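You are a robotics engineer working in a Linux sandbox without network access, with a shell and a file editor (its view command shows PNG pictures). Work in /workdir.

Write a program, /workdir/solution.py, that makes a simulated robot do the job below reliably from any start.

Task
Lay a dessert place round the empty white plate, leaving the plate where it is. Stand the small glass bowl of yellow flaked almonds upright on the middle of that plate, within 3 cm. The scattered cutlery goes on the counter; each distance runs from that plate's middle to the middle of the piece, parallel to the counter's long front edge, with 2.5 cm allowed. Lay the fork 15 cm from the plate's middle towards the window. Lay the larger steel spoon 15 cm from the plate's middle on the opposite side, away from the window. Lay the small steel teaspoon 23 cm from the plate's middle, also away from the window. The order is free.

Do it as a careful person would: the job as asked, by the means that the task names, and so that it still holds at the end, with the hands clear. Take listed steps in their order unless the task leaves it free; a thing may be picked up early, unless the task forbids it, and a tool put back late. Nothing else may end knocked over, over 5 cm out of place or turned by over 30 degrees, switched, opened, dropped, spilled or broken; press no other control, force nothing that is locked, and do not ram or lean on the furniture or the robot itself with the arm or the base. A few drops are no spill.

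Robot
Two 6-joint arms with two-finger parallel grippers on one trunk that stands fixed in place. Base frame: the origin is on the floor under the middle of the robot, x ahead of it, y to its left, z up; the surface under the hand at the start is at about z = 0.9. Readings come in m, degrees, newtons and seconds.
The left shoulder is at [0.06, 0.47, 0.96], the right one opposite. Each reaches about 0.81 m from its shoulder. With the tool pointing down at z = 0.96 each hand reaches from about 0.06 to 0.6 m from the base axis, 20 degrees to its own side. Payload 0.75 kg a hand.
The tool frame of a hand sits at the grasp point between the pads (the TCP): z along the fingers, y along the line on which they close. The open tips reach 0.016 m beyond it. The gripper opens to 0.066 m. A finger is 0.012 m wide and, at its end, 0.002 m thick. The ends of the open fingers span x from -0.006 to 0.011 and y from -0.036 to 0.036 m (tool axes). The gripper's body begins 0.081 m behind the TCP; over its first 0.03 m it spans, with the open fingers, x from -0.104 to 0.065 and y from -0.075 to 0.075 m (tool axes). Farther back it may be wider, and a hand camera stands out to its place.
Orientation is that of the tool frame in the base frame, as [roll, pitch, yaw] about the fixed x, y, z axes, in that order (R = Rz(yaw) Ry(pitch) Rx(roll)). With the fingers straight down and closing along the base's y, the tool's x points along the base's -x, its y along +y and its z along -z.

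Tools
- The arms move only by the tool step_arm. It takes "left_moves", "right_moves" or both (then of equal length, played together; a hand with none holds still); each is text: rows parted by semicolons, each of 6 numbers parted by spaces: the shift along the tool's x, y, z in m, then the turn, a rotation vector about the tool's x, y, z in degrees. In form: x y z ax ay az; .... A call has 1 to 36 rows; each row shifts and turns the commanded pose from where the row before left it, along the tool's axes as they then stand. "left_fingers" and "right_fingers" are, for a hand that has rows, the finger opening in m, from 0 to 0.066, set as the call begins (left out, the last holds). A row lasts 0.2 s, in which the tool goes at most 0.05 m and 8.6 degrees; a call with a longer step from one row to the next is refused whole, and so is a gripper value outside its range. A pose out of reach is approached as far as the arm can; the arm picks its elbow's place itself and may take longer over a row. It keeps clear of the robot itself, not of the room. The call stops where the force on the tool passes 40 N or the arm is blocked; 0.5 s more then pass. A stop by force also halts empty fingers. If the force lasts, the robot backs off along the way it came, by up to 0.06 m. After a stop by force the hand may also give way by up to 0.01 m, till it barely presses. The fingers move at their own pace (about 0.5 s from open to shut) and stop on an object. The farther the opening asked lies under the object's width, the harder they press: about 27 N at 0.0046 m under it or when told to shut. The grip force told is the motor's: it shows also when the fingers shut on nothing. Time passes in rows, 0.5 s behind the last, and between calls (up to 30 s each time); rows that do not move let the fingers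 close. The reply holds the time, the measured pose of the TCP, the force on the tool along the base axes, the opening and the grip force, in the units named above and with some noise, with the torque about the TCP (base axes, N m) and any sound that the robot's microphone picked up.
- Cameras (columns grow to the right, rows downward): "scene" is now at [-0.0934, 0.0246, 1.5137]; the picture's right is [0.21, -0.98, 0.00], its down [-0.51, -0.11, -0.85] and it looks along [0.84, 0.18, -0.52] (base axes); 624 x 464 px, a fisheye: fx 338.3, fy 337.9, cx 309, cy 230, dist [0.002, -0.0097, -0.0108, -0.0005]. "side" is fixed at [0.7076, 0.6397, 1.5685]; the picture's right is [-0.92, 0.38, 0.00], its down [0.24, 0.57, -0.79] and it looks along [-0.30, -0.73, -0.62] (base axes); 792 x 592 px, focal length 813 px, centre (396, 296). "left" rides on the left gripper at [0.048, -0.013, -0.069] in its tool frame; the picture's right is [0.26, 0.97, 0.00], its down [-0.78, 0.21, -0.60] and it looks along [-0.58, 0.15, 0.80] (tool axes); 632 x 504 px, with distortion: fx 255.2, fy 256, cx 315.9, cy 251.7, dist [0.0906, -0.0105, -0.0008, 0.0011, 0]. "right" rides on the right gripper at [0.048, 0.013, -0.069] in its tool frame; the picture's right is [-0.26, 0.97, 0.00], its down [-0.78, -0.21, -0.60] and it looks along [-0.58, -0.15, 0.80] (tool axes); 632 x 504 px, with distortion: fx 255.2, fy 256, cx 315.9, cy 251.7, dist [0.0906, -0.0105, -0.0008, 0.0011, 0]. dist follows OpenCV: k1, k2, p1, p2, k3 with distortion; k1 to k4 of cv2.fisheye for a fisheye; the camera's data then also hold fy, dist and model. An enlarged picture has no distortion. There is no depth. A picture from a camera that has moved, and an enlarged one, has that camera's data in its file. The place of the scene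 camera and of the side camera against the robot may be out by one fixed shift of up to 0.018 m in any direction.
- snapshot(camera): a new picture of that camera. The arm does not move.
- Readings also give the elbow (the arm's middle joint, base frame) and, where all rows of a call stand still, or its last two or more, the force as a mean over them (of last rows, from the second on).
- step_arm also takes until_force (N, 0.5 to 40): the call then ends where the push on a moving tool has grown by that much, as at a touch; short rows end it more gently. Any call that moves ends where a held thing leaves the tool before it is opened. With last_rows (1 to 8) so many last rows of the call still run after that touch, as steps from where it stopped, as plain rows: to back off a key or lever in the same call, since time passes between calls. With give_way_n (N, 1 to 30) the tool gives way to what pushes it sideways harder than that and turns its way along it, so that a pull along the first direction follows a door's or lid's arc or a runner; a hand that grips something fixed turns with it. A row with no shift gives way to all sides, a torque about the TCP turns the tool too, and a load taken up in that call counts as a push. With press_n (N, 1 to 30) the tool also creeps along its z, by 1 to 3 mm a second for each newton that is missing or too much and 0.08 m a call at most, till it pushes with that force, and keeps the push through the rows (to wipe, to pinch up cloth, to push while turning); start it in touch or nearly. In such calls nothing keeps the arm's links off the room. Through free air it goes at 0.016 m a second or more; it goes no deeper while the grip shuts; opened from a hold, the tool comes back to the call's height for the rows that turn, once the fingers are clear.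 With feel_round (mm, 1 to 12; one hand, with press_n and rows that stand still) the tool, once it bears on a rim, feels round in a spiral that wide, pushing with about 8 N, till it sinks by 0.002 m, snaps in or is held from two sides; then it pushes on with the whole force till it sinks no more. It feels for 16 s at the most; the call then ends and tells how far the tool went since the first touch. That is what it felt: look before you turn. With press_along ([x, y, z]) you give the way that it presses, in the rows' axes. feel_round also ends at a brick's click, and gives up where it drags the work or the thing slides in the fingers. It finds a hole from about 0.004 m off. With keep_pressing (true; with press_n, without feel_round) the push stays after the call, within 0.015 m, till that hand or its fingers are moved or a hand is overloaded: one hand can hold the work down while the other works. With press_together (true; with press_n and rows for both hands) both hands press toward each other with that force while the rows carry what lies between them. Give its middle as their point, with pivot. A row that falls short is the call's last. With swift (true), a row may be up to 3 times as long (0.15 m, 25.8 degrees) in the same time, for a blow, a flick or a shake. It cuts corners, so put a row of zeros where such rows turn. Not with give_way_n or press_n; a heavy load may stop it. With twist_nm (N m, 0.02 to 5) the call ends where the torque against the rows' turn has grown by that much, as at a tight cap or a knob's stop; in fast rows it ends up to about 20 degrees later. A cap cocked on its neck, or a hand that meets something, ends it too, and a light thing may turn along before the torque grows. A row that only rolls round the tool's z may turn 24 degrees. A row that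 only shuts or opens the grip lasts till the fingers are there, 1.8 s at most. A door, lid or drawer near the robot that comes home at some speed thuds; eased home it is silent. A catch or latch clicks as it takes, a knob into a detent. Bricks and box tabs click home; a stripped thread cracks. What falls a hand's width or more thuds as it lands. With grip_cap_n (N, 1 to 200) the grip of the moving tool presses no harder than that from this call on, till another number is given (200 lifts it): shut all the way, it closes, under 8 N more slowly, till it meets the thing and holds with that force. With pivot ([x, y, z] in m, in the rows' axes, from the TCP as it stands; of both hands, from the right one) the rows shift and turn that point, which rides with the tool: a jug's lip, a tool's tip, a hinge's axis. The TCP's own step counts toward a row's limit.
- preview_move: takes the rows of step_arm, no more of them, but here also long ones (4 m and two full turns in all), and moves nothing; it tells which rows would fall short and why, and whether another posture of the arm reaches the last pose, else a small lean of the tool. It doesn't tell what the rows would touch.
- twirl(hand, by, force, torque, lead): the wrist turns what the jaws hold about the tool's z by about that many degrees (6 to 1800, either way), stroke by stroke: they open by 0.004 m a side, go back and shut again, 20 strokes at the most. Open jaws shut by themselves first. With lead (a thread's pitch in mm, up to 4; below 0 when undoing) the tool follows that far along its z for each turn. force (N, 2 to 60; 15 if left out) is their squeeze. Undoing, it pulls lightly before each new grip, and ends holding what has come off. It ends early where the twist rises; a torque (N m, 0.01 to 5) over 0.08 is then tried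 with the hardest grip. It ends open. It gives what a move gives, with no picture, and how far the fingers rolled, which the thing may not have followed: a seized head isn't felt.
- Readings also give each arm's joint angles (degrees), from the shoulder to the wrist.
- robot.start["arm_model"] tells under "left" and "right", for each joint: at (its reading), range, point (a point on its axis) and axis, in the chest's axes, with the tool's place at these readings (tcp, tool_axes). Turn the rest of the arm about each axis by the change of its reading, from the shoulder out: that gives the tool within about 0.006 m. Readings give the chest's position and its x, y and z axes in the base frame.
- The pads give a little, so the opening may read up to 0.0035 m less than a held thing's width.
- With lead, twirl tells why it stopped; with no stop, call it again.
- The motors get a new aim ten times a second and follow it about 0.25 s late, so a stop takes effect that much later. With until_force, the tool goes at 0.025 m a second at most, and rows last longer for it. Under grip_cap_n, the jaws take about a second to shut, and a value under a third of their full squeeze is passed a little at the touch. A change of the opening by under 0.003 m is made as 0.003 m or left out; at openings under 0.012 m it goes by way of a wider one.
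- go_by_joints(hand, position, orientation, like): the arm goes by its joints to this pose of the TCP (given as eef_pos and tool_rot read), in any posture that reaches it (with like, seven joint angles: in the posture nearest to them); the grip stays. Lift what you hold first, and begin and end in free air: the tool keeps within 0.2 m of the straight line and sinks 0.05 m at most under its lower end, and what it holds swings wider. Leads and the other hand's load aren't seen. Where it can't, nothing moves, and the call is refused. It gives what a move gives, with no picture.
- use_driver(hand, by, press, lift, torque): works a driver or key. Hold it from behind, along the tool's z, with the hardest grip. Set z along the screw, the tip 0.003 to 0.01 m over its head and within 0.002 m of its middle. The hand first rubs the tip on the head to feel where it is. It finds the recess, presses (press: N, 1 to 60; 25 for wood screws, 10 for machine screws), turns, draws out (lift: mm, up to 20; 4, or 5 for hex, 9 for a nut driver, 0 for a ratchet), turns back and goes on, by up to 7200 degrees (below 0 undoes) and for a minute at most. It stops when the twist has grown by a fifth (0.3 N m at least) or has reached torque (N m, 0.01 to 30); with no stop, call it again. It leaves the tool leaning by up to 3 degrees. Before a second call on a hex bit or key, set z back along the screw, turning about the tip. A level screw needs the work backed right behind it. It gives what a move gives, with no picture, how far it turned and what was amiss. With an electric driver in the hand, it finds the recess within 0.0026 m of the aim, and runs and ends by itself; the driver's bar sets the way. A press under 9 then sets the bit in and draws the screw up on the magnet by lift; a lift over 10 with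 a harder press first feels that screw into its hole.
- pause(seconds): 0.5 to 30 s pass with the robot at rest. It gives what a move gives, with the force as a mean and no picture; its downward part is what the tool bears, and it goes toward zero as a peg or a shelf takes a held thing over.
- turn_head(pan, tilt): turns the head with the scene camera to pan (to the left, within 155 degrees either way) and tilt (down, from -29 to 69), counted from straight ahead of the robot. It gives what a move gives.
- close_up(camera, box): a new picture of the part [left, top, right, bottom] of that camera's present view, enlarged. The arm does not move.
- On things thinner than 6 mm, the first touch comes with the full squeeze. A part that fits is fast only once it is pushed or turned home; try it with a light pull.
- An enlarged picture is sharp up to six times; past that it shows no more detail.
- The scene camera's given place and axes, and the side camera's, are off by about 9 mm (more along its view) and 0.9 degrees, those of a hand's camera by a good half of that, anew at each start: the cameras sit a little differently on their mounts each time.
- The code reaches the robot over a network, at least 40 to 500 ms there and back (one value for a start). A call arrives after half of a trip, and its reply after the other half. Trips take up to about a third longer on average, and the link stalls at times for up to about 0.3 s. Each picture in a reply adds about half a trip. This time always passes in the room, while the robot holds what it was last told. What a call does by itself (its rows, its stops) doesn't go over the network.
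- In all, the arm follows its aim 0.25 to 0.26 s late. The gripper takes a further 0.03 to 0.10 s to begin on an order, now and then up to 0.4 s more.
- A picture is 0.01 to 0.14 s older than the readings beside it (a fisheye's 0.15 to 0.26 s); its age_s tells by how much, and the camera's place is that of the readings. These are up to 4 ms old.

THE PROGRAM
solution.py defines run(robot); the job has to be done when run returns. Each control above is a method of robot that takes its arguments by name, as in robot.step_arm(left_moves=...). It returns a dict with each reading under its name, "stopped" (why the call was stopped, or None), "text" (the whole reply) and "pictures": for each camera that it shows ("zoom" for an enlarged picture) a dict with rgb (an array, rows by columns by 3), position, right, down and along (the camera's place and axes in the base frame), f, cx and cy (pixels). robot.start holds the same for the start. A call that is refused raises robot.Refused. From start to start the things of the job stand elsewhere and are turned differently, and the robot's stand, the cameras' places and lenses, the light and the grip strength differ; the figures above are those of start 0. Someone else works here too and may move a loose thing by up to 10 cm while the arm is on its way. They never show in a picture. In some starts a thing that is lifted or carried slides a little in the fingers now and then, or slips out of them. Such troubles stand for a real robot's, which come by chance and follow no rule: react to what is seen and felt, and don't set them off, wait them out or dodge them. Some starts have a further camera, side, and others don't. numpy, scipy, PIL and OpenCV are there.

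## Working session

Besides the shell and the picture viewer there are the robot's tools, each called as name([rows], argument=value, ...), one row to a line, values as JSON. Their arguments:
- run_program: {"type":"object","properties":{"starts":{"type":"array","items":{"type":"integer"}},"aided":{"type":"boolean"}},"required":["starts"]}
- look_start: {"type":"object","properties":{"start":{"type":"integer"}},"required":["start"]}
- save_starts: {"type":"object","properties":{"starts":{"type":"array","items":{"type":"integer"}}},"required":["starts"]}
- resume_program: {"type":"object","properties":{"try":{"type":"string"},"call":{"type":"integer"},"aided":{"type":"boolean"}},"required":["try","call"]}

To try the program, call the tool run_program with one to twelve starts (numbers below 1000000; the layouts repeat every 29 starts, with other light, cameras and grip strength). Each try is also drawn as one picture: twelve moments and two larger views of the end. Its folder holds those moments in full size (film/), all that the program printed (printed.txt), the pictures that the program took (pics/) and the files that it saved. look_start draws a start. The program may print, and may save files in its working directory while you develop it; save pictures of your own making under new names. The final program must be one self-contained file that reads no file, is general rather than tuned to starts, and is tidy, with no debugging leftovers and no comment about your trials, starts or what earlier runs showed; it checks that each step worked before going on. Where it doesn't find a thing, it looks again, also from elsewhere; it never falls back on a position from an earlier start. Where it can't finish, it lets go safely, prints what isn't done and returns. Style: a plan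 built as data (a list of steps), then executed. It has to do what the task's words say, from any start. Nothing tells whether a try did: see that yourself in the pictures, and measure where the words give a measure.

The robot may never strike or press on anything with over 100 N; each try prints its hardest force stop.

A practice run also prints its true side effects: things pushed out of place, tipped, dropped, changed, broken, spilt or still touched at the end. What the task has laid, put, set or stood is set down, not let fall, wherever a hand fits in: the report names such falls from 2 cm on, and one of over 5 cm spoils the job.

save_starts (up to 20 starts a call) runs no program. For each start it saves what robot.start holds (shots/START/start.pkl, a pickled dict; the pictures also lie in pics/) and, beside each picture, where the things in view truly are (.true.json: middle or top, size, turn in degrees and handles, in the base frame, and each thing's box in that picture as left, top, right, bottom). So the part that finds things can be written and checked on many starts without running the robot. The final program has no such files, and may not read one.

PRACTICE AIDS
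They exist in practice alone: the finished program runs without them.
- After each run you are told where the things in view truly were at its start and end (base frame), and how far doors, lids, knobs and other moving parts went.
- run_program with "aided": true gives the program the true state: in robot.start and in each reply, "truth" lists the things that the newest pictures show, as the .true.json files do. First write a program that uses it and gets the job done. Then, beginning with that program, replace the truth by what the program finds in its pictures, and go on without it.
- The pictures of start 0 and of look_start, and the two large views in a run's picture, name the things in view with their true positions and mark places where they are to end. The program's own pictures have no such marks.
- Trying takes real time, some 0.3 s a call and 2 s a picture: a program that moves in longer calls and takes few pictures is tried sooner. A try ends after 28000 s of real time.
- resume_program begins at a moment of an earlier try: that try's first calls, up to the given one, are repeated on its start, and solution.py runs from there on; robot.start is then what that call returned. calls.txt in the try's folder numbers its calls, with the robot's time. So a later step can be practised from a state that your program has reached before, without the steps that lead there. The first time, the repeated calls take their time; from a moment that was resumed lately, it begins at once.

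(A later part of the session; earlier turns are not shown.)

```bash
cd /workdir; cat dev/debug.py; grep -n "" runs/027_start90/log.txt | tail -90 | cut -c1-230
```

```text
# ---- debug hooks (dev only)
import pickle as _pickle, time as _time, traceback as _tb, sys as _sys
_LOG = open("log.txt", "w")
_KEEP = []
def _log(*a):
    print(*a, file=_LOG, flush=True)
np.set_printoptions(precision=1, suppress=True, linewidth=220)
def _who():
    f = _sys._getframe(2); out = []
    while f and len(out) < 4:
        n = f.f_code.co_name
        if not n.startswith("_") and not n.startswith("<"): out.append(n)
        f = f.f_back
    return "<".join(out)
def _rpy(p):
    return np.degrees(to_rotvec(p[:3, :3] @ FINGERS_DOWN[:3, :3]))
_command = Arm.command
def _cmd(self, aims, *a, **k):
    try:
        return _command(self, aims, *a, **k)
    finally:
        r = self.reading; s = self.side
        _KEEP.append(("cmd", s, _who(), list(aims), self.aim, self.read_pose(), r[s + "_joint angles"], self.opening(), r["time"], r[s + "_ft_force"], r[s + "_torque"], r["text"]))
        _log("t%.0f %s n%d %s aim %s lag %s rotlag %s true %s rot %s w%.1f g%.0f F%s %s" % (r["time"], s[0], len(aims), _who(), self.aim[:3, 3] * 1000,
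             (self.read_pose()[:3, 3] - self.aim[:3, 3]) * 1000, np.degrees(to_rotvec(self.read_pose()[:3, :3] @ self.aim[:3, :3].T)), self.pose()[:3, 3] * 1000, _rpy(self.pose()), 1000 * self.opening(), r[s + "_grip_force"], np.array(r[s + "_ft_force"]), r["stopped"] or ""))
        if "sound" in r["text"] or "hear" in r["text"]: _log("   TEXT", r["text"][-200:].replace("\n", " | "))
Arm.command = _cmd
_N = [0]
_snapshot = Arm.snapshot
def _snap(self):
    m = self.mount; v = _snapshot(self); _N[0] += 1; self._last = v
    if m is not self.mount: _log("   MOUNT", self.side, round(self.mount.score, 2), self.mount.pose[:3, 3] * 1000)
    return v
Arm.snapshot = _snap
_look = Arm.look
def _lk(self, *a, **k):
    t = _time.process_time(); v = _look(self, *a, **k)
    _log("   LOOK #%d %s %s shift %s turn %s true %s  %.1fs" % (_N[0], _who(), "n%d" % _FIX[0] if _FIX[0] else "FAILED", self.shift_error * 1000, np.degrees(to_rotvec(self.turn_error)), self.pose()[:3, 3] * 1000, _time.process_time() - t))
    _KEEP.append(("look", _N[0], self.side, _who(), vars(v if v is not None else self._last), v is not None, self.pose(), self.opening()))
    return v
Arm.look = _lk
_find_near = find_near
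def find_near(view, name, pose, *a, **k):
    r = _find_near(view, name, pose, *a, **k)
    _log("   NEAR", name, None if r is None else ((r[:3, 3] - pose[:3, 3]) * 1000, round(math.degrees(wrapped(yaw_of(r) - yaw_of(pose))), 1), 'rock', round(math.degrees(r[2, 1]))))
    _KEEP.append(("near", _N[0], name, pose, r))
    return r
_look_round = Waiter.find_places
def _lr(self, *a, **k):
    r = _look_round(self, *a, **k)
    _log("SURVEY", {n: (p[:3, 3] * 1000).round().tolist() + [round(math.degrees(yaw_of(p)))] + ([round(math.degrees(p[2, 1]))] if p[2, 1] else []) for n, p in self.places.items()})
    v = dict(vars(self.survey)); v["rgb"] = cv2.imencode(".jpg", v["rgb"], [1, 97])[1]
    _KEEP.append(("survey", v, dict(self.places), self.front))
    return r
Waiter.find_places = _lr
_ps = Waiter.plate_shift
def _ps2(self):
    r = _ps(self); _log("   PLATESHIFT", r * 1000); return r
Waiter.plate_shift = _ps2
_locate = locate
_FIX = [None]
def locate(*a, **k):
    r = _locate(*a, **k); _FIX[0] = None if r is None else len(r[1]); return r
_print = print
def print(*a, **k):
    _print(*a, **k)
    if "file" not in k: _print("PRINT", *a, file=_LOG, flush=True)
_run = run
def run(robot):
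    _KEEP.append(("start", {k: v for k, v in robot.start.items() if k != "pictures"}))
    try:
        _run(robot)
    except Exception:
        _log(_tb.format_exc()); raise
    finally:
        _pickle.dump(_KEEP, open("keep.pkl", "wb"))

_take = Waiter.take
def _tk(self, step):
    r = _take(self, step); _log("   TAKEN", step.thing, "error", (_TOOL[0][:3, :3].T @ (r[0][:3, 3] - _TOOL[0][:3, 3])) * 1000, "dz %.1f" % (1000 * (r[0][2, 3] - _TOOL[0][2, 3])),
        "rot", np.degrees(to_rotvec(_TOOL[0][:3, :3].T @ r[0][:3, :3])), "w%.1f" % (1000 * step.arm.opening())); return r
Waiter.take = _tk
_close_in = Waiter.close_in
_TOOL = [None]
def _ci(self, step):
    r = _close_in(self, step); _TOOL[0] = r @ step.grasp; return r
Waiter.close_in = _ci
279:t482 r n3 nudge<rise<transfer<execute aim [ 644.4  -95.7 1018.7] lag [  0.9  -0.7 -44.1] rotlag [-2.9  3.3 -0.2] true [640.  -90.1 972.6] rot [  2.7 -47.4  83.7] w3.1 g11 F[22.7 11.6 -2.2] 
280:t483 r n1 nudge<rise<transfer<execute aim [ 644.4  -95.7 1022.9] lag [  1.7  -0.6 -41.9] rotlag [-2.7  2.9 -0.3] true [640.8 -90.  979. ] rot [  2.6 -48.3  83.6] w3.1 g12 F[28.  14.3 -0.7] 
281:t485 r n2 follow<carry<transfer<execute aim [643.9 -95.7 981.3] lag [0. 0. 0.] rotlag [0. 0. 0.] true [638.6 -89.4 979.3] rot [  2.6 -48.2  83.5] w3.1 g12 F[-18.5  -9.3  -5.2] stopped in row 2 (right hand): the force on the to
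282:t486 r n2 follow<carry<put_back<transfer aim [643.4 -99.2 972.8] lag [-0.2  0.3  4.8] rotlag [ 0.5 -0.5  0.1] true [637.9 -92.6 975.6] rot [  2.2 -45.8  83.5] w3.1 g11 F[-30.5 -15.8  -7.3] 
283:t487 r n1 nudge<sink_to_touch<put_back<transfer aim [643.4 -99.2 969.8] lag [0.3 0.4 8. ] rotlag [ 0.6 -0.6 -0. ] true [638.4 -92.5 975.8] rot [  2.1 -46.   83.4] w3.1 g11 F[0.6 1.1 3.8] 
284:t488 r n1 nudge<sink_to_touch<put_back<transfer aim [643.1 -99.2 966.8] lag [1.  0.2 5.6] rotlag [ 0.6 -0.6 -0.1] true [638.8 -92.8 970.4] rot [  2.1 -46.   83.3] w3.4 g11 F[8.7 5.1 5.5] 
285:t489 r n1 nudge<sink_to_touch<put_back<transfer aim [642.7 -99.2 963.8] lag [2.  0.1 7.5] rotlag [ 0.6 -0.7 -0.2] true [639.4 -92.8 969.3] rot [  2.  -46.1  83.3] w3.4 g12 F[6.6 3.4 4.9] 
286:t491 r n1 nudge<sink_to_touch<put_back<transfer aim [641.9 -99.1 960.8] lag [ 2.3 -0.5  4.5] rotlag [ 0.5 -0.5 -0.2] true [638.9 -93.3 963.3] rot [  2.1 -45.8  83.2] w3.4 g12 F[9.  4.3 3.6] 
287:t492 r n1 nudge<sink_to_touch<put_back<transfer aim [641.4 -98.7 957.8] lag [ 2.4 -1.4  2.7] rotlag [ 0.3 -0.2 -0.3] true [638.5 -93.8 958.5] rot [  2.  -45.5  83.1] w3.4 g11 F[11.3  7.   3.5] 
288:t493 r n1 nudge<sink_to_touch<put_back<transfer aim [641.1 -98.1 954.8] lag [ 2.7 -2.3  3.2] rotlag [ 0.2 -0.3 -0.5] true [638.5 -94.1 956. ] rot [  1.8 -45.5  83. ] w3.4 g12 F[11.6  4.9  5.3] 
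289:t494 r n1 nudge<sink_to_touch<put_back<transfer aim [640.8 -97.4 951.8] lag [ 3.4 -2.5  6.1] rotlag [ 0.3 -0.5 -0.5] true [638.9 -93.6 955.9] rot [  1.8 -45.7  83. ] w3.4 g11 F[9.2 4.6 4.6] 
290:t495 r n1 nudge<sink_to_touch<put_back<transfer aim [640.4 -96.9 948.8] lag [ 3.6 -2.5  5.1] rotlag [ 0.3 -0.5 -0.5] true [638.6 -93.1 951.9] rot [  1.8 -45.7  83. ] w3.4 g11 F[3.5 0.8 2.8] 
291:t496 r n1 nudge<sink_to_touch<put_back<transfer aim [640.  -96.6 945.8] lag [ 4.5 -2.2  8. ] rotlag [ 0.5 -0.7 -0.5] true [639.2 -92.5 951.8] rot [  1.8 -46.   83. ] w3.4 g12 F[6.6 3.  4.8] 
292:t497 r n1 nudge<sink_to_touch<put_back<transfer aim [639.3 -96.7 942.8] lag [ 3.7 -1.8  5.9] rotlag [ 0.3 -0.5 -0.4] true [637.7 -92.2 946.7] rot [  1.8 -45.7  83.1] w3.4 g11 F[9.7 5.5 3.4] 
293:t498 r n1 nudge<sink_to_touch<put_back<transfer aim [639.4 -96.9 939.8] lag [ 3.7 -1.4  5.9] rotlag [ 0.3 -0.5 -0.3] true [637.8 -92.  943.7] rot [  1.8 -45.7  83.2] w3.4 g12 F[11.6  5.7  5.4] 
294:t500 r n1 nudge<sink_to_touch<put_back<transfer aim [639.5 -97.2 936.8] lag [ 4.  -0.5  8. ] rotlag [ 0.4 -0.9 -0.2] true [638.2 -91.4 942.8] rot [  1.8 -46.1  83.3] w3.1 g11 F[11.7  6.2  5.3] 
295:t501 r n1 nudge<sink_to_touch<put_back<transfer aim [639.3 -97.8 933.8] lag [4.7 1.  8.6] rotlag [ 0.6 -1.3 -0.1] true [638.7 -90.5 940.4] rot [  1.8 -46.6  83.4] w3.4 g12 F[21.2 11.7  9. ] 
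296:t502 r n1 nudge<sink_to_touch<put_back<transfer aim [639.3 -97.8 930.8] lag [ 5.2  1.1 11.4] rotlag [ 0.7 -1.5 -0.2] true [639.2 -90.4 940.2] rot [  1.7 -46.8  83.3] w3.4 g12 F[18.6  9.3  9.2] 
297:t503 r n1 nudge<sink_to_touch<put_back<transfer aim [639.3 -97.8 927.8] lag [ 4.8  1.9 13. ] rotlag [ 0.7 -1.6 -0. ] true [638.8 -89.6 938.8] rot [  1.7 -47.   83.5] w4.0 g13 F[21.2 11.8  9.7] 
298:t504 r n1 nudge<sink_to_touch<put_back<transfer aim [639.3 -97.8 924.8] lag [ 4.9  2.1 15.9] rotlag [ 0.8 -1.8 -0. ] true [638.9 -89.4 938.7] rot [  1.6 -47.2  83.5] w4.0 g13 F[15.7  8.8 10.9] 
299:t505 r n1 nudge<sink_to_touch<put_back<transfer aim [639.3 -97.8 921.8] lag [ 5.3  2.4 18.5] rotlag [ 0.9 -2.   0.1] true [639.3 -89.1 938.3] rot [  1.6 -47.4  83.6] w4.0 g13 F[17.   8.9 10.8] 
300:t506 r n1 nudge<sink_to_touch<put_back<transfer aim [639.3 -97.8 918.8] lag [ 5.5  2.5 20.5] rotlag [ 1.  -2.3  0. ] true [639.5 -89.  937.3] rot [  1.5 -47.7  83.6] w4.3 g14 F[18.8  9.7 11.3] 
301:t508 r n1 nudge<sink_to_touch<put_back<transfer aim [639.3 -97.8 915.8] lag [ 6.   2.7 23.3] rotlag [ 1.1 -2.5  0. ] true [640.  -88.8 937.1] rot [  1.5 -48.   83.6] w4.3 g14 F[16.   9.  12.7] 
302:t509 r n1 nudge<sink_to_touch<put_back<transfer aim [639.3 -97.8 920.8] lag [ 5.8  3.1 18.2] rotlag [ 1.  -2.5  0.1] true [639.8 -88.4 937. ] rot [  1.4 -47.9  83.7] w4.7 g11 F[4.5 3.7 5.9] 
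303:t511 r n3 release<let_go<transfer<execute aim [639.3 -97.8 920.8] lag [ 4.2  1.5 15.5] rotlag [ 0.6 -1.8 -0.1] true [638.2 -90.  934.3] rot [  1.4 -47.   83.5] w39.7 g0 F[-6.3 -2.9  2. ] 
304:t513 r n4 nudge<rise<let_go<transfer aim [639.3 -97.8 965.8] lag [  2.3  -0.1 -18.8] rotlag [-0.8  1.2 -0. ] true [636.3 -91.6 945. ] rot [  1.9 -47.6  83.4] w39.4 g0 F[21.4 11.3 -2.4] 
305:t514 r n3 nudge<rise<let_go<transfer aim [ 639.3  -97.8 1000.1] lag [  1.6   0.6 -19.3] rotlag [-0.7  1.4  0.3] true [635.6 -90.9 978.8] rot [  2.1 -50.6  83.5] w39.4 g0 F[21.8 12.3 -0.4] 
306:PRINT setback: the right arm stopped: stopped in row 2 (right hand): the force on the tool passed its limit at 40 N (the readings are from after the stop); the commanded pose is now the measured one
307:t516 r n5 nudge<rise<park<photograph aim [ 639.3  -97.8 1059.3] lag [  2.8   0.4 -22.7] rotlag [-1.1  1.4  0.1] true [ 642.1  -97.4 1036.6] rot [  6.6 -55.1  75.1] w39.4 g0 F[11.7  6.1 -4.2] 
308:t521 r n20 follow<go<park<photograph aim [ 277.2 -470.4 1182.7] lag [ 1.4 -4.  -2.9] rotlag [ 1.3 -0.8 -0.1] true [ 278.6 -474.4 1179.8] rot [ 0.2 -2.6 25.1] w66.0 g0 F[10.4  0.2  7.5] 
309:t539 r n2 follow<go<park<find_places aim [ 278.6 -466.  1162.9] lag [-1.8 -3.4  0.7] rotlag [ 1.3 -1.4  0.1] true [ 276.8 -469.4 1163.6] rot [-0.1 -0.5 25.2] w66.0 g0 F[ 5.6 -2.1  8.5] 
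310:SURVEY {'plate': [550.0, 266.0, 900.0, 0], 'bowl': [699.0, -103.0, 900.0, 0], 'fork': [552.0, 416.0, 900.0, 0], 'spoon': [550.0, 112.0, 901.0, -2, 17], 'teaspoon': [552.0, 34.0, 900.0, 1]}
311:PRINT bowl: right hand, to x 0.375, y 0.140
312:t546 r n17 follow<go<close_in<take aim [ 577.  -165.7 1067. ] lag [-1.5 -4.8  7.8] rotlag [ 0.3 -0.3 -0.3] true [ 575.5 -170.5 1074.8] rot [  0.5 -45.4  82.9] w66.0 g0 F[-17.8 -11.   -6.4] 
313:   LOOK #37 close_in<take<transfer<execute n61 shift [-4.5  5.5 -1.4] turn [-5.9 -4.5  5.1] true [ 571.  -165.  1073.4]  0.4s
314:t549 r n6 follow<go<close_in<take aim [ 608.4 -140.6 1016.6] lag [-2.4 -1.9  8.5] rotlag [ 0.1 -0.8  0.4] true [ 601.5 -137.  1023.7] rot [  2.3 -46.   84.7] w66.0 g0 F[-21.4 -10.2  -4.3] 
315:   LOOK #38 close_in<take<transfer<execute n48 shift [-5.4  5.8 -2.3] turn [-5.5 -4.8  5.1] true [ 600.6 -136.7 1022.8]  0.3s
316:   NEAR bowl (array([1.2, 0.3, 0. ]), 0.0, 'rock', 0)
317:t552 r n3 follow<go<close_in<take aim [ 627.4 -126.5  990.8] lag [ 1.  -2.7 10.2] rotlag [ 0.3 -0.8  0.2] true [ 623.  -123.4  998.7] rot [  2.4 -46.3  83.5] w66.0 g0 F[-25.4 -12.7  -5.6] 
318:   LOOK #39 close_in<take<transfer<execute n33 shift [-4.9  6.  -1.7] turn [-5.8 -4.9  5.1] true [ 623.5 -123.2  999.3]  0.3s
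319:   NEAR bowl (array([1.2, 1.3, 0. ]), 0.0, 'rock', 0)
320:t554 r n3 follow<go<close_in<take aim [ 636.1 -112.5  969.7] lag [ 0.8 -2.9  9.5] rotlag [ 0.3 -0.6 -0.3] true [ 632.  -109.4  977.5] rot [  2.2 -45.8  83.3] w40.0 g0 F[-24.6 -13.4  -3.1] 
321:   LOOK #40 close_in<take<transfer<execute n29 shift [-4.9  6.4 -1.9] turn [-5.6 -4.8  5.2] true [ 632.  -109.   977.3]  0.2s
322:   NEAR bowl (array([0.2, 0.3, 0. ]), 0.0, 'rock', 0)
323:t557 r n4 follow<go<take<transfer aim [648.5 -99.8 951.3] lag [ 1.5 -2.1 10.4] rotlag [ 0.5 -0.9 -0.3] true [645.1 -95.5 959.8] rot [  2.4 -46.3  83.8] w40.0 g0 F[-28.4 -15.2  -4. ] 
324:t558 r n2 follow<go<settle<take aim [654.1 -93.8 940. ] lag [ 2.5 -2.   9.4] rotlag [ 0.6 -0.9 -0.2] true [651.7 -89.4 947.5] rot [  2.5 -46.1  83.9] w40.0 g0 F[-30.2 -17.3  -3.9] 
325:t562 r n6 grip<take<transfer<execute aim [654.1 -93.8 940. ] lag [0.6 0.6 6.2] rotlag [ 0.4 -0.3  0.1] true [649.8 -86.8 944.3] rot [  2.8 -45.4  84.1] w3.7 g11 F[-1.6 -0.4  2.3] 
326:   TAKEN bowl error [-0.3  3.1  4. ] dz -4.2 rot [-0.7  0.1 -0. ] w3.7
327:t564 r n3 nudge<rise<transfer<execute aim [655.8 -93.6 945.8] lag [0. 0. 0.] rotlag [0. 0. 0.] true [650.9 -87.2 943.9] rot [  2.6 -45.8  83.9] w3.7 g11 F[-9.4 -4.7 -2.5] stopped in row 3 (right hand): the force on the tool pa
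328:t565 r n2 follow<carry<put_back<transfer aim [655.  -93.3 965.4] lag [-1.3 -0.6 -3.8] rotlag [ 0.1  0.3 -0.1] true [648.8 -87.5 959.7] rot [  3.  -45.3  83.8] w3.7 g11 F[-25.  -12.9  -6.9] 
329:t567 r n1 follow<carry<put_back<transfer aim [656.  -92.6 976. ] lag [  0.1  -1.1 -10.7] rotlag [-0.3  0.9 -0.1] true [651.2 -87.3 963.4] rot [  2.7 -46.2  83.8] w3.7 g11 F[23.1 12.1  1.7] 
330:t568 r n1 nudge<sink_to_touch<put_back<transfer aim [656.  -92.6 973. ] lag [  0.2  -0.9 -12.5] rotlag [-0.3  1.  -0.1] true [651.3 -87.1 958.6] rot [  2.7 -46.1  83.7] w3.7 g11 F[25.8 14.   3.3] 
331:t569 r n1 nudge<sink_to_touch<put_back<transfer aim [655.9 -92.7 970. ] lag [  0.2  -0.4 -12.6] rotlag [-0.3  1.  -0.1] true [651.2 -86.7 955.5] rot [  2.7 -46.1  83.7] w3.7 g11 F[26.  13.7  2.4] 
332:t570 r n1 nudge<sink_to_touch<put_back<transfer aim [655.9 -93.  967. ] lag [ -0.1  -0.4 -13.7] rotlag [-0.4  1.2 -0.1] true [650.9 -87.  951.4] rot [  2.7 -45.9  83.7] w3.7 g11 F[ 5.3  4.7 -3.2] 
333:t571 r n1 nudge<sink_to_touch<put_back<transfer aim [656.1 -93.2 964. ] lag [  0.2   0.2 -10.4] rotlag [-0.3  0.9 -0.1] true [651.4 -86.6 951.7] rot [  2.7 -46.2  83.8] w3.7 g12 F[24.1 12.9  3.1] 
334:t572 r n1 nudge<sink_to_touch<put_back<transfer aim [656.  -93.5 961. ] lag [  0.    0.3 -15.3] rotlag [-0.4  1.1  0.1] true [651.1 -86.8 943.8] rot [  2.7 -46.   83.9] w3.7 g11 F[30.  16.6  1.5] 
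335:t573 r n1 nudge<sink_to_touch<put_back<transfer aim [656.  -93.8 958. ] lag [ -0.    0.6 -12.7] rotlag [-0.2  0.8  0.1] true [651.1 -86.8 943.4] rot [  2.7 -46.4  83.9] w3.7 g11 F[32.4 18.1  3.5] 
336:t574 r n1 nudge<sink_to_touch<put_back<transfer aim [656.1 -94.  955. ] lag [ 0.1  0.9 -9.7] rotlag [-0.2  0.7  0.1] true [651.3 -86.7 943.4] rot [  2.6 -46.5  83.9] w3.7 g12 F[24.8 12.7  2.9] 
337:t576 r n1 nudge<sink_to_touch<put_back<transfer aim [656.  -94.3 952. ] lag [-0.1  1.3 -7.4] rotlag [0.1 0.4 0.2] true [651.  -86.6 942.7] rot [  2.8 -46.9  84. ] w3.7 g11 F[11.6  5.9 -0.3] 
338:t577 r n1 nudge<sink_to_touch<put_back<transfer aim [656.1 -94.7 949. ] lag [ 0.1  1.7 -4.4] rotlag [0.1 0.3 0.2] true [651.3 -86.6 942.7] rot [  2.7 -47.   84. ] w3.7 g11 F[25.7 14.   4.9] 
339:t578 r n1 nudge<sink_to_touch<put_back<transfer aim [656.1 -95.  946. ] lag [ 0.9  2.7 -1.9] rotlag [ 0.3 -0.   0.2] true [652.1 -85.9 942.2] rot [  2.7 -47.4  84. ] w3.7 g11 F[25.9 14.7  6.1] 
340:t579 r n1 nudge<sink_to_touch<put_back<transfer aim [655.6 -95.7 943. ] lag [ 0.5  3.6 -1.3] rotlag [ 0.4 -0.1  0.4] true [651.2 -85.7 939.8] rot [  2.8 -47.6  84.1] w4.0 g12 F[28.4 15.2  6.4] 
341:t580 r n1 nudge<sink_to_touch<put_back<transfer aim [655.6 -96.5 940. ] lag [-0.   4.1  1.1] rotlag [ 0.2 -0.3  0.4] true [650.7 -86.  939.2] rot [  2.5 -47.6  84.2] w4.0 g12 F[27.5 14.6  7.1] 
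342:t581 r n1 nudge<sink_to_touch<put_back<transfer aim [655.9 -97.2 937. ] lag [-0.3  4.8  3.7] rotlag [ 0.4 -0.6  0.3] true [650.7 -86.  938.8] rot [  2.4 -48.   84.2] w4.3 g12 F[25.1 13.9  8.1] 
343:t582 r n1 nudge<sink_to_touch<put_back<transfer aim [655.9 -97.2 934. ] lag [0.1 4.8 6.6] rotlag [ 0.5 -0.7  0.3] true [651.1 -86.  938.7] rot [  2.5 -48.1  84.1] w4.3 g12 F[20.8 11.9  8.4] 
344:t583 r n1 nudge<sink_to_touch<put_back<transfer aim [655.9 -97.2 931. ] lag [0.4 4.6 8.8] rotlag [ 0.6 -0.9  0.2] true [651.4 -86.2 937.9] rot [  2.4 -48.4  84. ] w4.3 g13 F[23.3 12.7  8.9] 
345:t585 r n1 nudge<sink_to_touch<put_back<transfer aim [655.9 -97.2 928. ] lag [ 0.2  4.9 11.2] rotlag [ 0.7 -1.2  0.3] true [651.2 -85.9 937.3] rot [  2.3 -48.7  84.2] w4.7 g13 F[24.3 13.9  9.6] 
346:t586 r n1 nudge<sink_to_touch<put_back<transfer aim [655.9 -97.2 925. ] lag [ 0.2  4.9 13.7] rotlag [ 0.7 -1.2  0.3] true [651.2 -85.9 936.8] rot [  2.3 -48.7  84.2] w4.7 g14 F[11.4  7.   7.7] 
347:t587 r n1 nudge<sink_to_touch<put_back<transfer aim [655.9 -97.9 922. ] lag [ 0.8  5.7 16.5] rotlag [ 0.8 -1.5  0.4] true [651.8 -85.8 936.6] rot [  2.3 -49.   84.2] w4.7 g13 F[16.1 10.  10.4] 
348:t588 r n1 nudge<sink_to_touch<put_back<transfer aim [655.9 -97.9 919. ] lag [ 0.5  6.  17. ] rotlag [ 0.9 -1.8  0.4] true [651.5 -85.5 934.1] rot [  2.2 -49.4  84.3] w5.6 g13 F[22.5 12.4 10.1] 
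349:t590 r n1 nudge<sink_to_touch<put_back<transfer aim [655.9 -97.9 916. ] lag [ 0.6  6.1 19.5] rotlag [ 0.9 -2.   0.4] true [651.6 -85.4 933.6] rot [  2.  -49.6  84.4] w5.6 g13 F[21.6 12.9 11.6] 
350:t591 r n1 nudge<sink_to_touch<put_back<transfer aim [655.9 -97.9 913. ] lag [ 0.7  6.2 22.3] rotlag [ 1.  -2.2  0.5] true [651.7 -85.3 933.4] rot [  2.1 -49.8  84.4] w5.6 g13 F[14.9  9.  10.4] 
351:t592 r n1 nudge<sink_to_touch<put_back<transfer aim [655.9 -97.9 910. ] lag [ 1.1  6.3 25.1] rotlag [ 1.1 -2.4  0.5] true [652.1 -85.2 933.2] rot [  2.  -50.   84.5] w5.6 g13 F[14.9  9.7 11.4] 
352:t594 r n1 nudge<sink_to_touch<put_back<transfer aim [655.9 -97.9 907. ] lag [ 1.1  6.6 25.4] rotlag [ 1.2 -2.7  0.9] true [652.1 -84.9 930.5] rot [  2.1 -50.4  84.8] w6.8 g13 F[16.3 10.5 12.1] 
353:t595 r n1 nudge<sink_to_touch<put_back<transfer aim [655.9 -97.9 904. ] lag [ 1.3  6.5 27.6] rotlag [ 1.4 -2.8  0.7] true [652.3 -85.  929.7] rot [  2.1 -50.6  84.6] w7.4 g14 F[15.4  9.2 12.8] 
354:t596 r n1 nudge<sink_to_touch<put_back<transfer aim [655.9 -97.9 901. ] lag [ 1.7  6.6 30.4] rotlag [ 1.5 -3.   0.6] true [652.7 -84.9 929.5] rot [  2.  -50.9  84.5] w7.4 g13 F[13.7  8.4 14.2] 
355:t597 r n1 nudge<sink_to_touch<put_back<transfer aim [655.9 -97.9 898. ] lag [ 2.3  7.3 32.9] rotlag [ 1.7 -3.3  0.6] true [653.3 -84.2 929. ] rot [  2.1 -51.2  84.5] w7.4 g14 F[18.5 11.  15.9] 
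356:t598 r n1 nudge<sink_to_touch<put_back<transfer aim [655.9 -97.9 903. ] lag [ 2.2  7.2 28. ] rotlag [ 1.7 -3.3  0.6] true [653.2 -84.3 929.1] rot [  2.1 -51.2  84.5] w7.4 g14 F[-6.6 -1.5  6.8] 
357:t600 r n3 release<let_go<transfer<execute aim [655.9 -97.9 903. ] lag [ 3.4  3.  26.2] rotlag [ 1.7 -2.4 -0.4] true [654.4 -88.5 927.3] rot [  2.1 -50.5  83.4] w39.1 g0 F[-13.7  -5.9   4.8] 
358:t601 r n4 nudge<rise<let_go<transfer aim [655.9 -97.9 948. ] lag [ -0.4   0.5 -18.4] rotlag [-0.5  1.2 -0.2] true [650.6 -91.  927.7] rot [  2.2 -49.8  83.6] w40.6 g0 F[26.7 13.8 -3.8] 
359:t603 r n4 nudge<rise<let_go<transfer aim [655.9 -97.9 992.6] lag [ -1.1   0.6 -25.1] rotlag [-1.   2.   0.2] true [649.9 -90.9 965.6] rot [  2.3 -52.7  83.8] w40.3 g0 F[ 0.8  1.8 -8.7] 
360:t604 r n1 nudge<rise<let_go<transfer aim [655.9 -97.9 999.3] lag [ -0.8   0.2 -23.3] rotlag [-0.9  2.   0. ] true [650.2 -91.3 974.1] rot [  2.2 -53.5  83.6] w40.3 g0 F[15.5  7.1 -3.8] 
361:PRINT setback: the right arm stopped: stopped in row 3 (right hand): the force on the tool passed its limit at 40 N (the readings are from after the stop); the commanded pose is now the measured one
362:t606 r n6 nudge<rise<park<photograph aim [ 655.9  -97.9 1063.3] lag [  1.    1.9 -24. ] rotlag [-0.9  1.7  0.1] true [ 656.9  -96.  1039.3] rot [  6.4 -58.9  75. ] w40.3 g0 F[-2.5  0.4 -8.5] 
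363:t611 r n20 follow<go<park<photograph aim [ 279.  -471.9 1184. ] lag [-0.2 -1.5 -2.4] rotlag [ 1.1 -0.7  0.1] true [ 278.8 -473.4 1181.6] rot [-0.2 -2.5 25.5] w66.0 g0 F[10.4  1.4  7.6] 
364:t627 r n2 follow<go<park<find_places aim [ 280.2 -468.5 1162.4] lag [-3.3 -2.9 -0.7] rotlag [ 1.1 -0.6 -0.1] true [ 276.9 -471.4 1161.7] rot [-0.   0.1 24.9] w66.0 g0 F[ 7.9 -0.9 10.4] 
365:SURVEY {'plate': [550.0, 266.0, 900.0, 0], 'bowl': [710.0, -99.0, 900.0, 0], 'fork': [552.0, 416.0, 900.0, 0], 'spoon': [550.0, 112.0, 901.0, -3, 17], 'teaspoon': [552.0, 34.0, 900.0, 1]}
366:PRINT HEAD {'pan': -11, 'tilt': 49}
367:SURVEY {'plate': [549.0, 265.0, 900.0, 0], 'bowl': [710.0, -99.0, 900.0, 0], 'fork': [552.0, 415.0, 900.0, 0], 'spoon': [549.0, 112.0, 901.0, -3, 17], 'teaspoon': [552.0, 34.0, 900.0, 1]}
368:PRINT not done, as not seen in place: bowl
```

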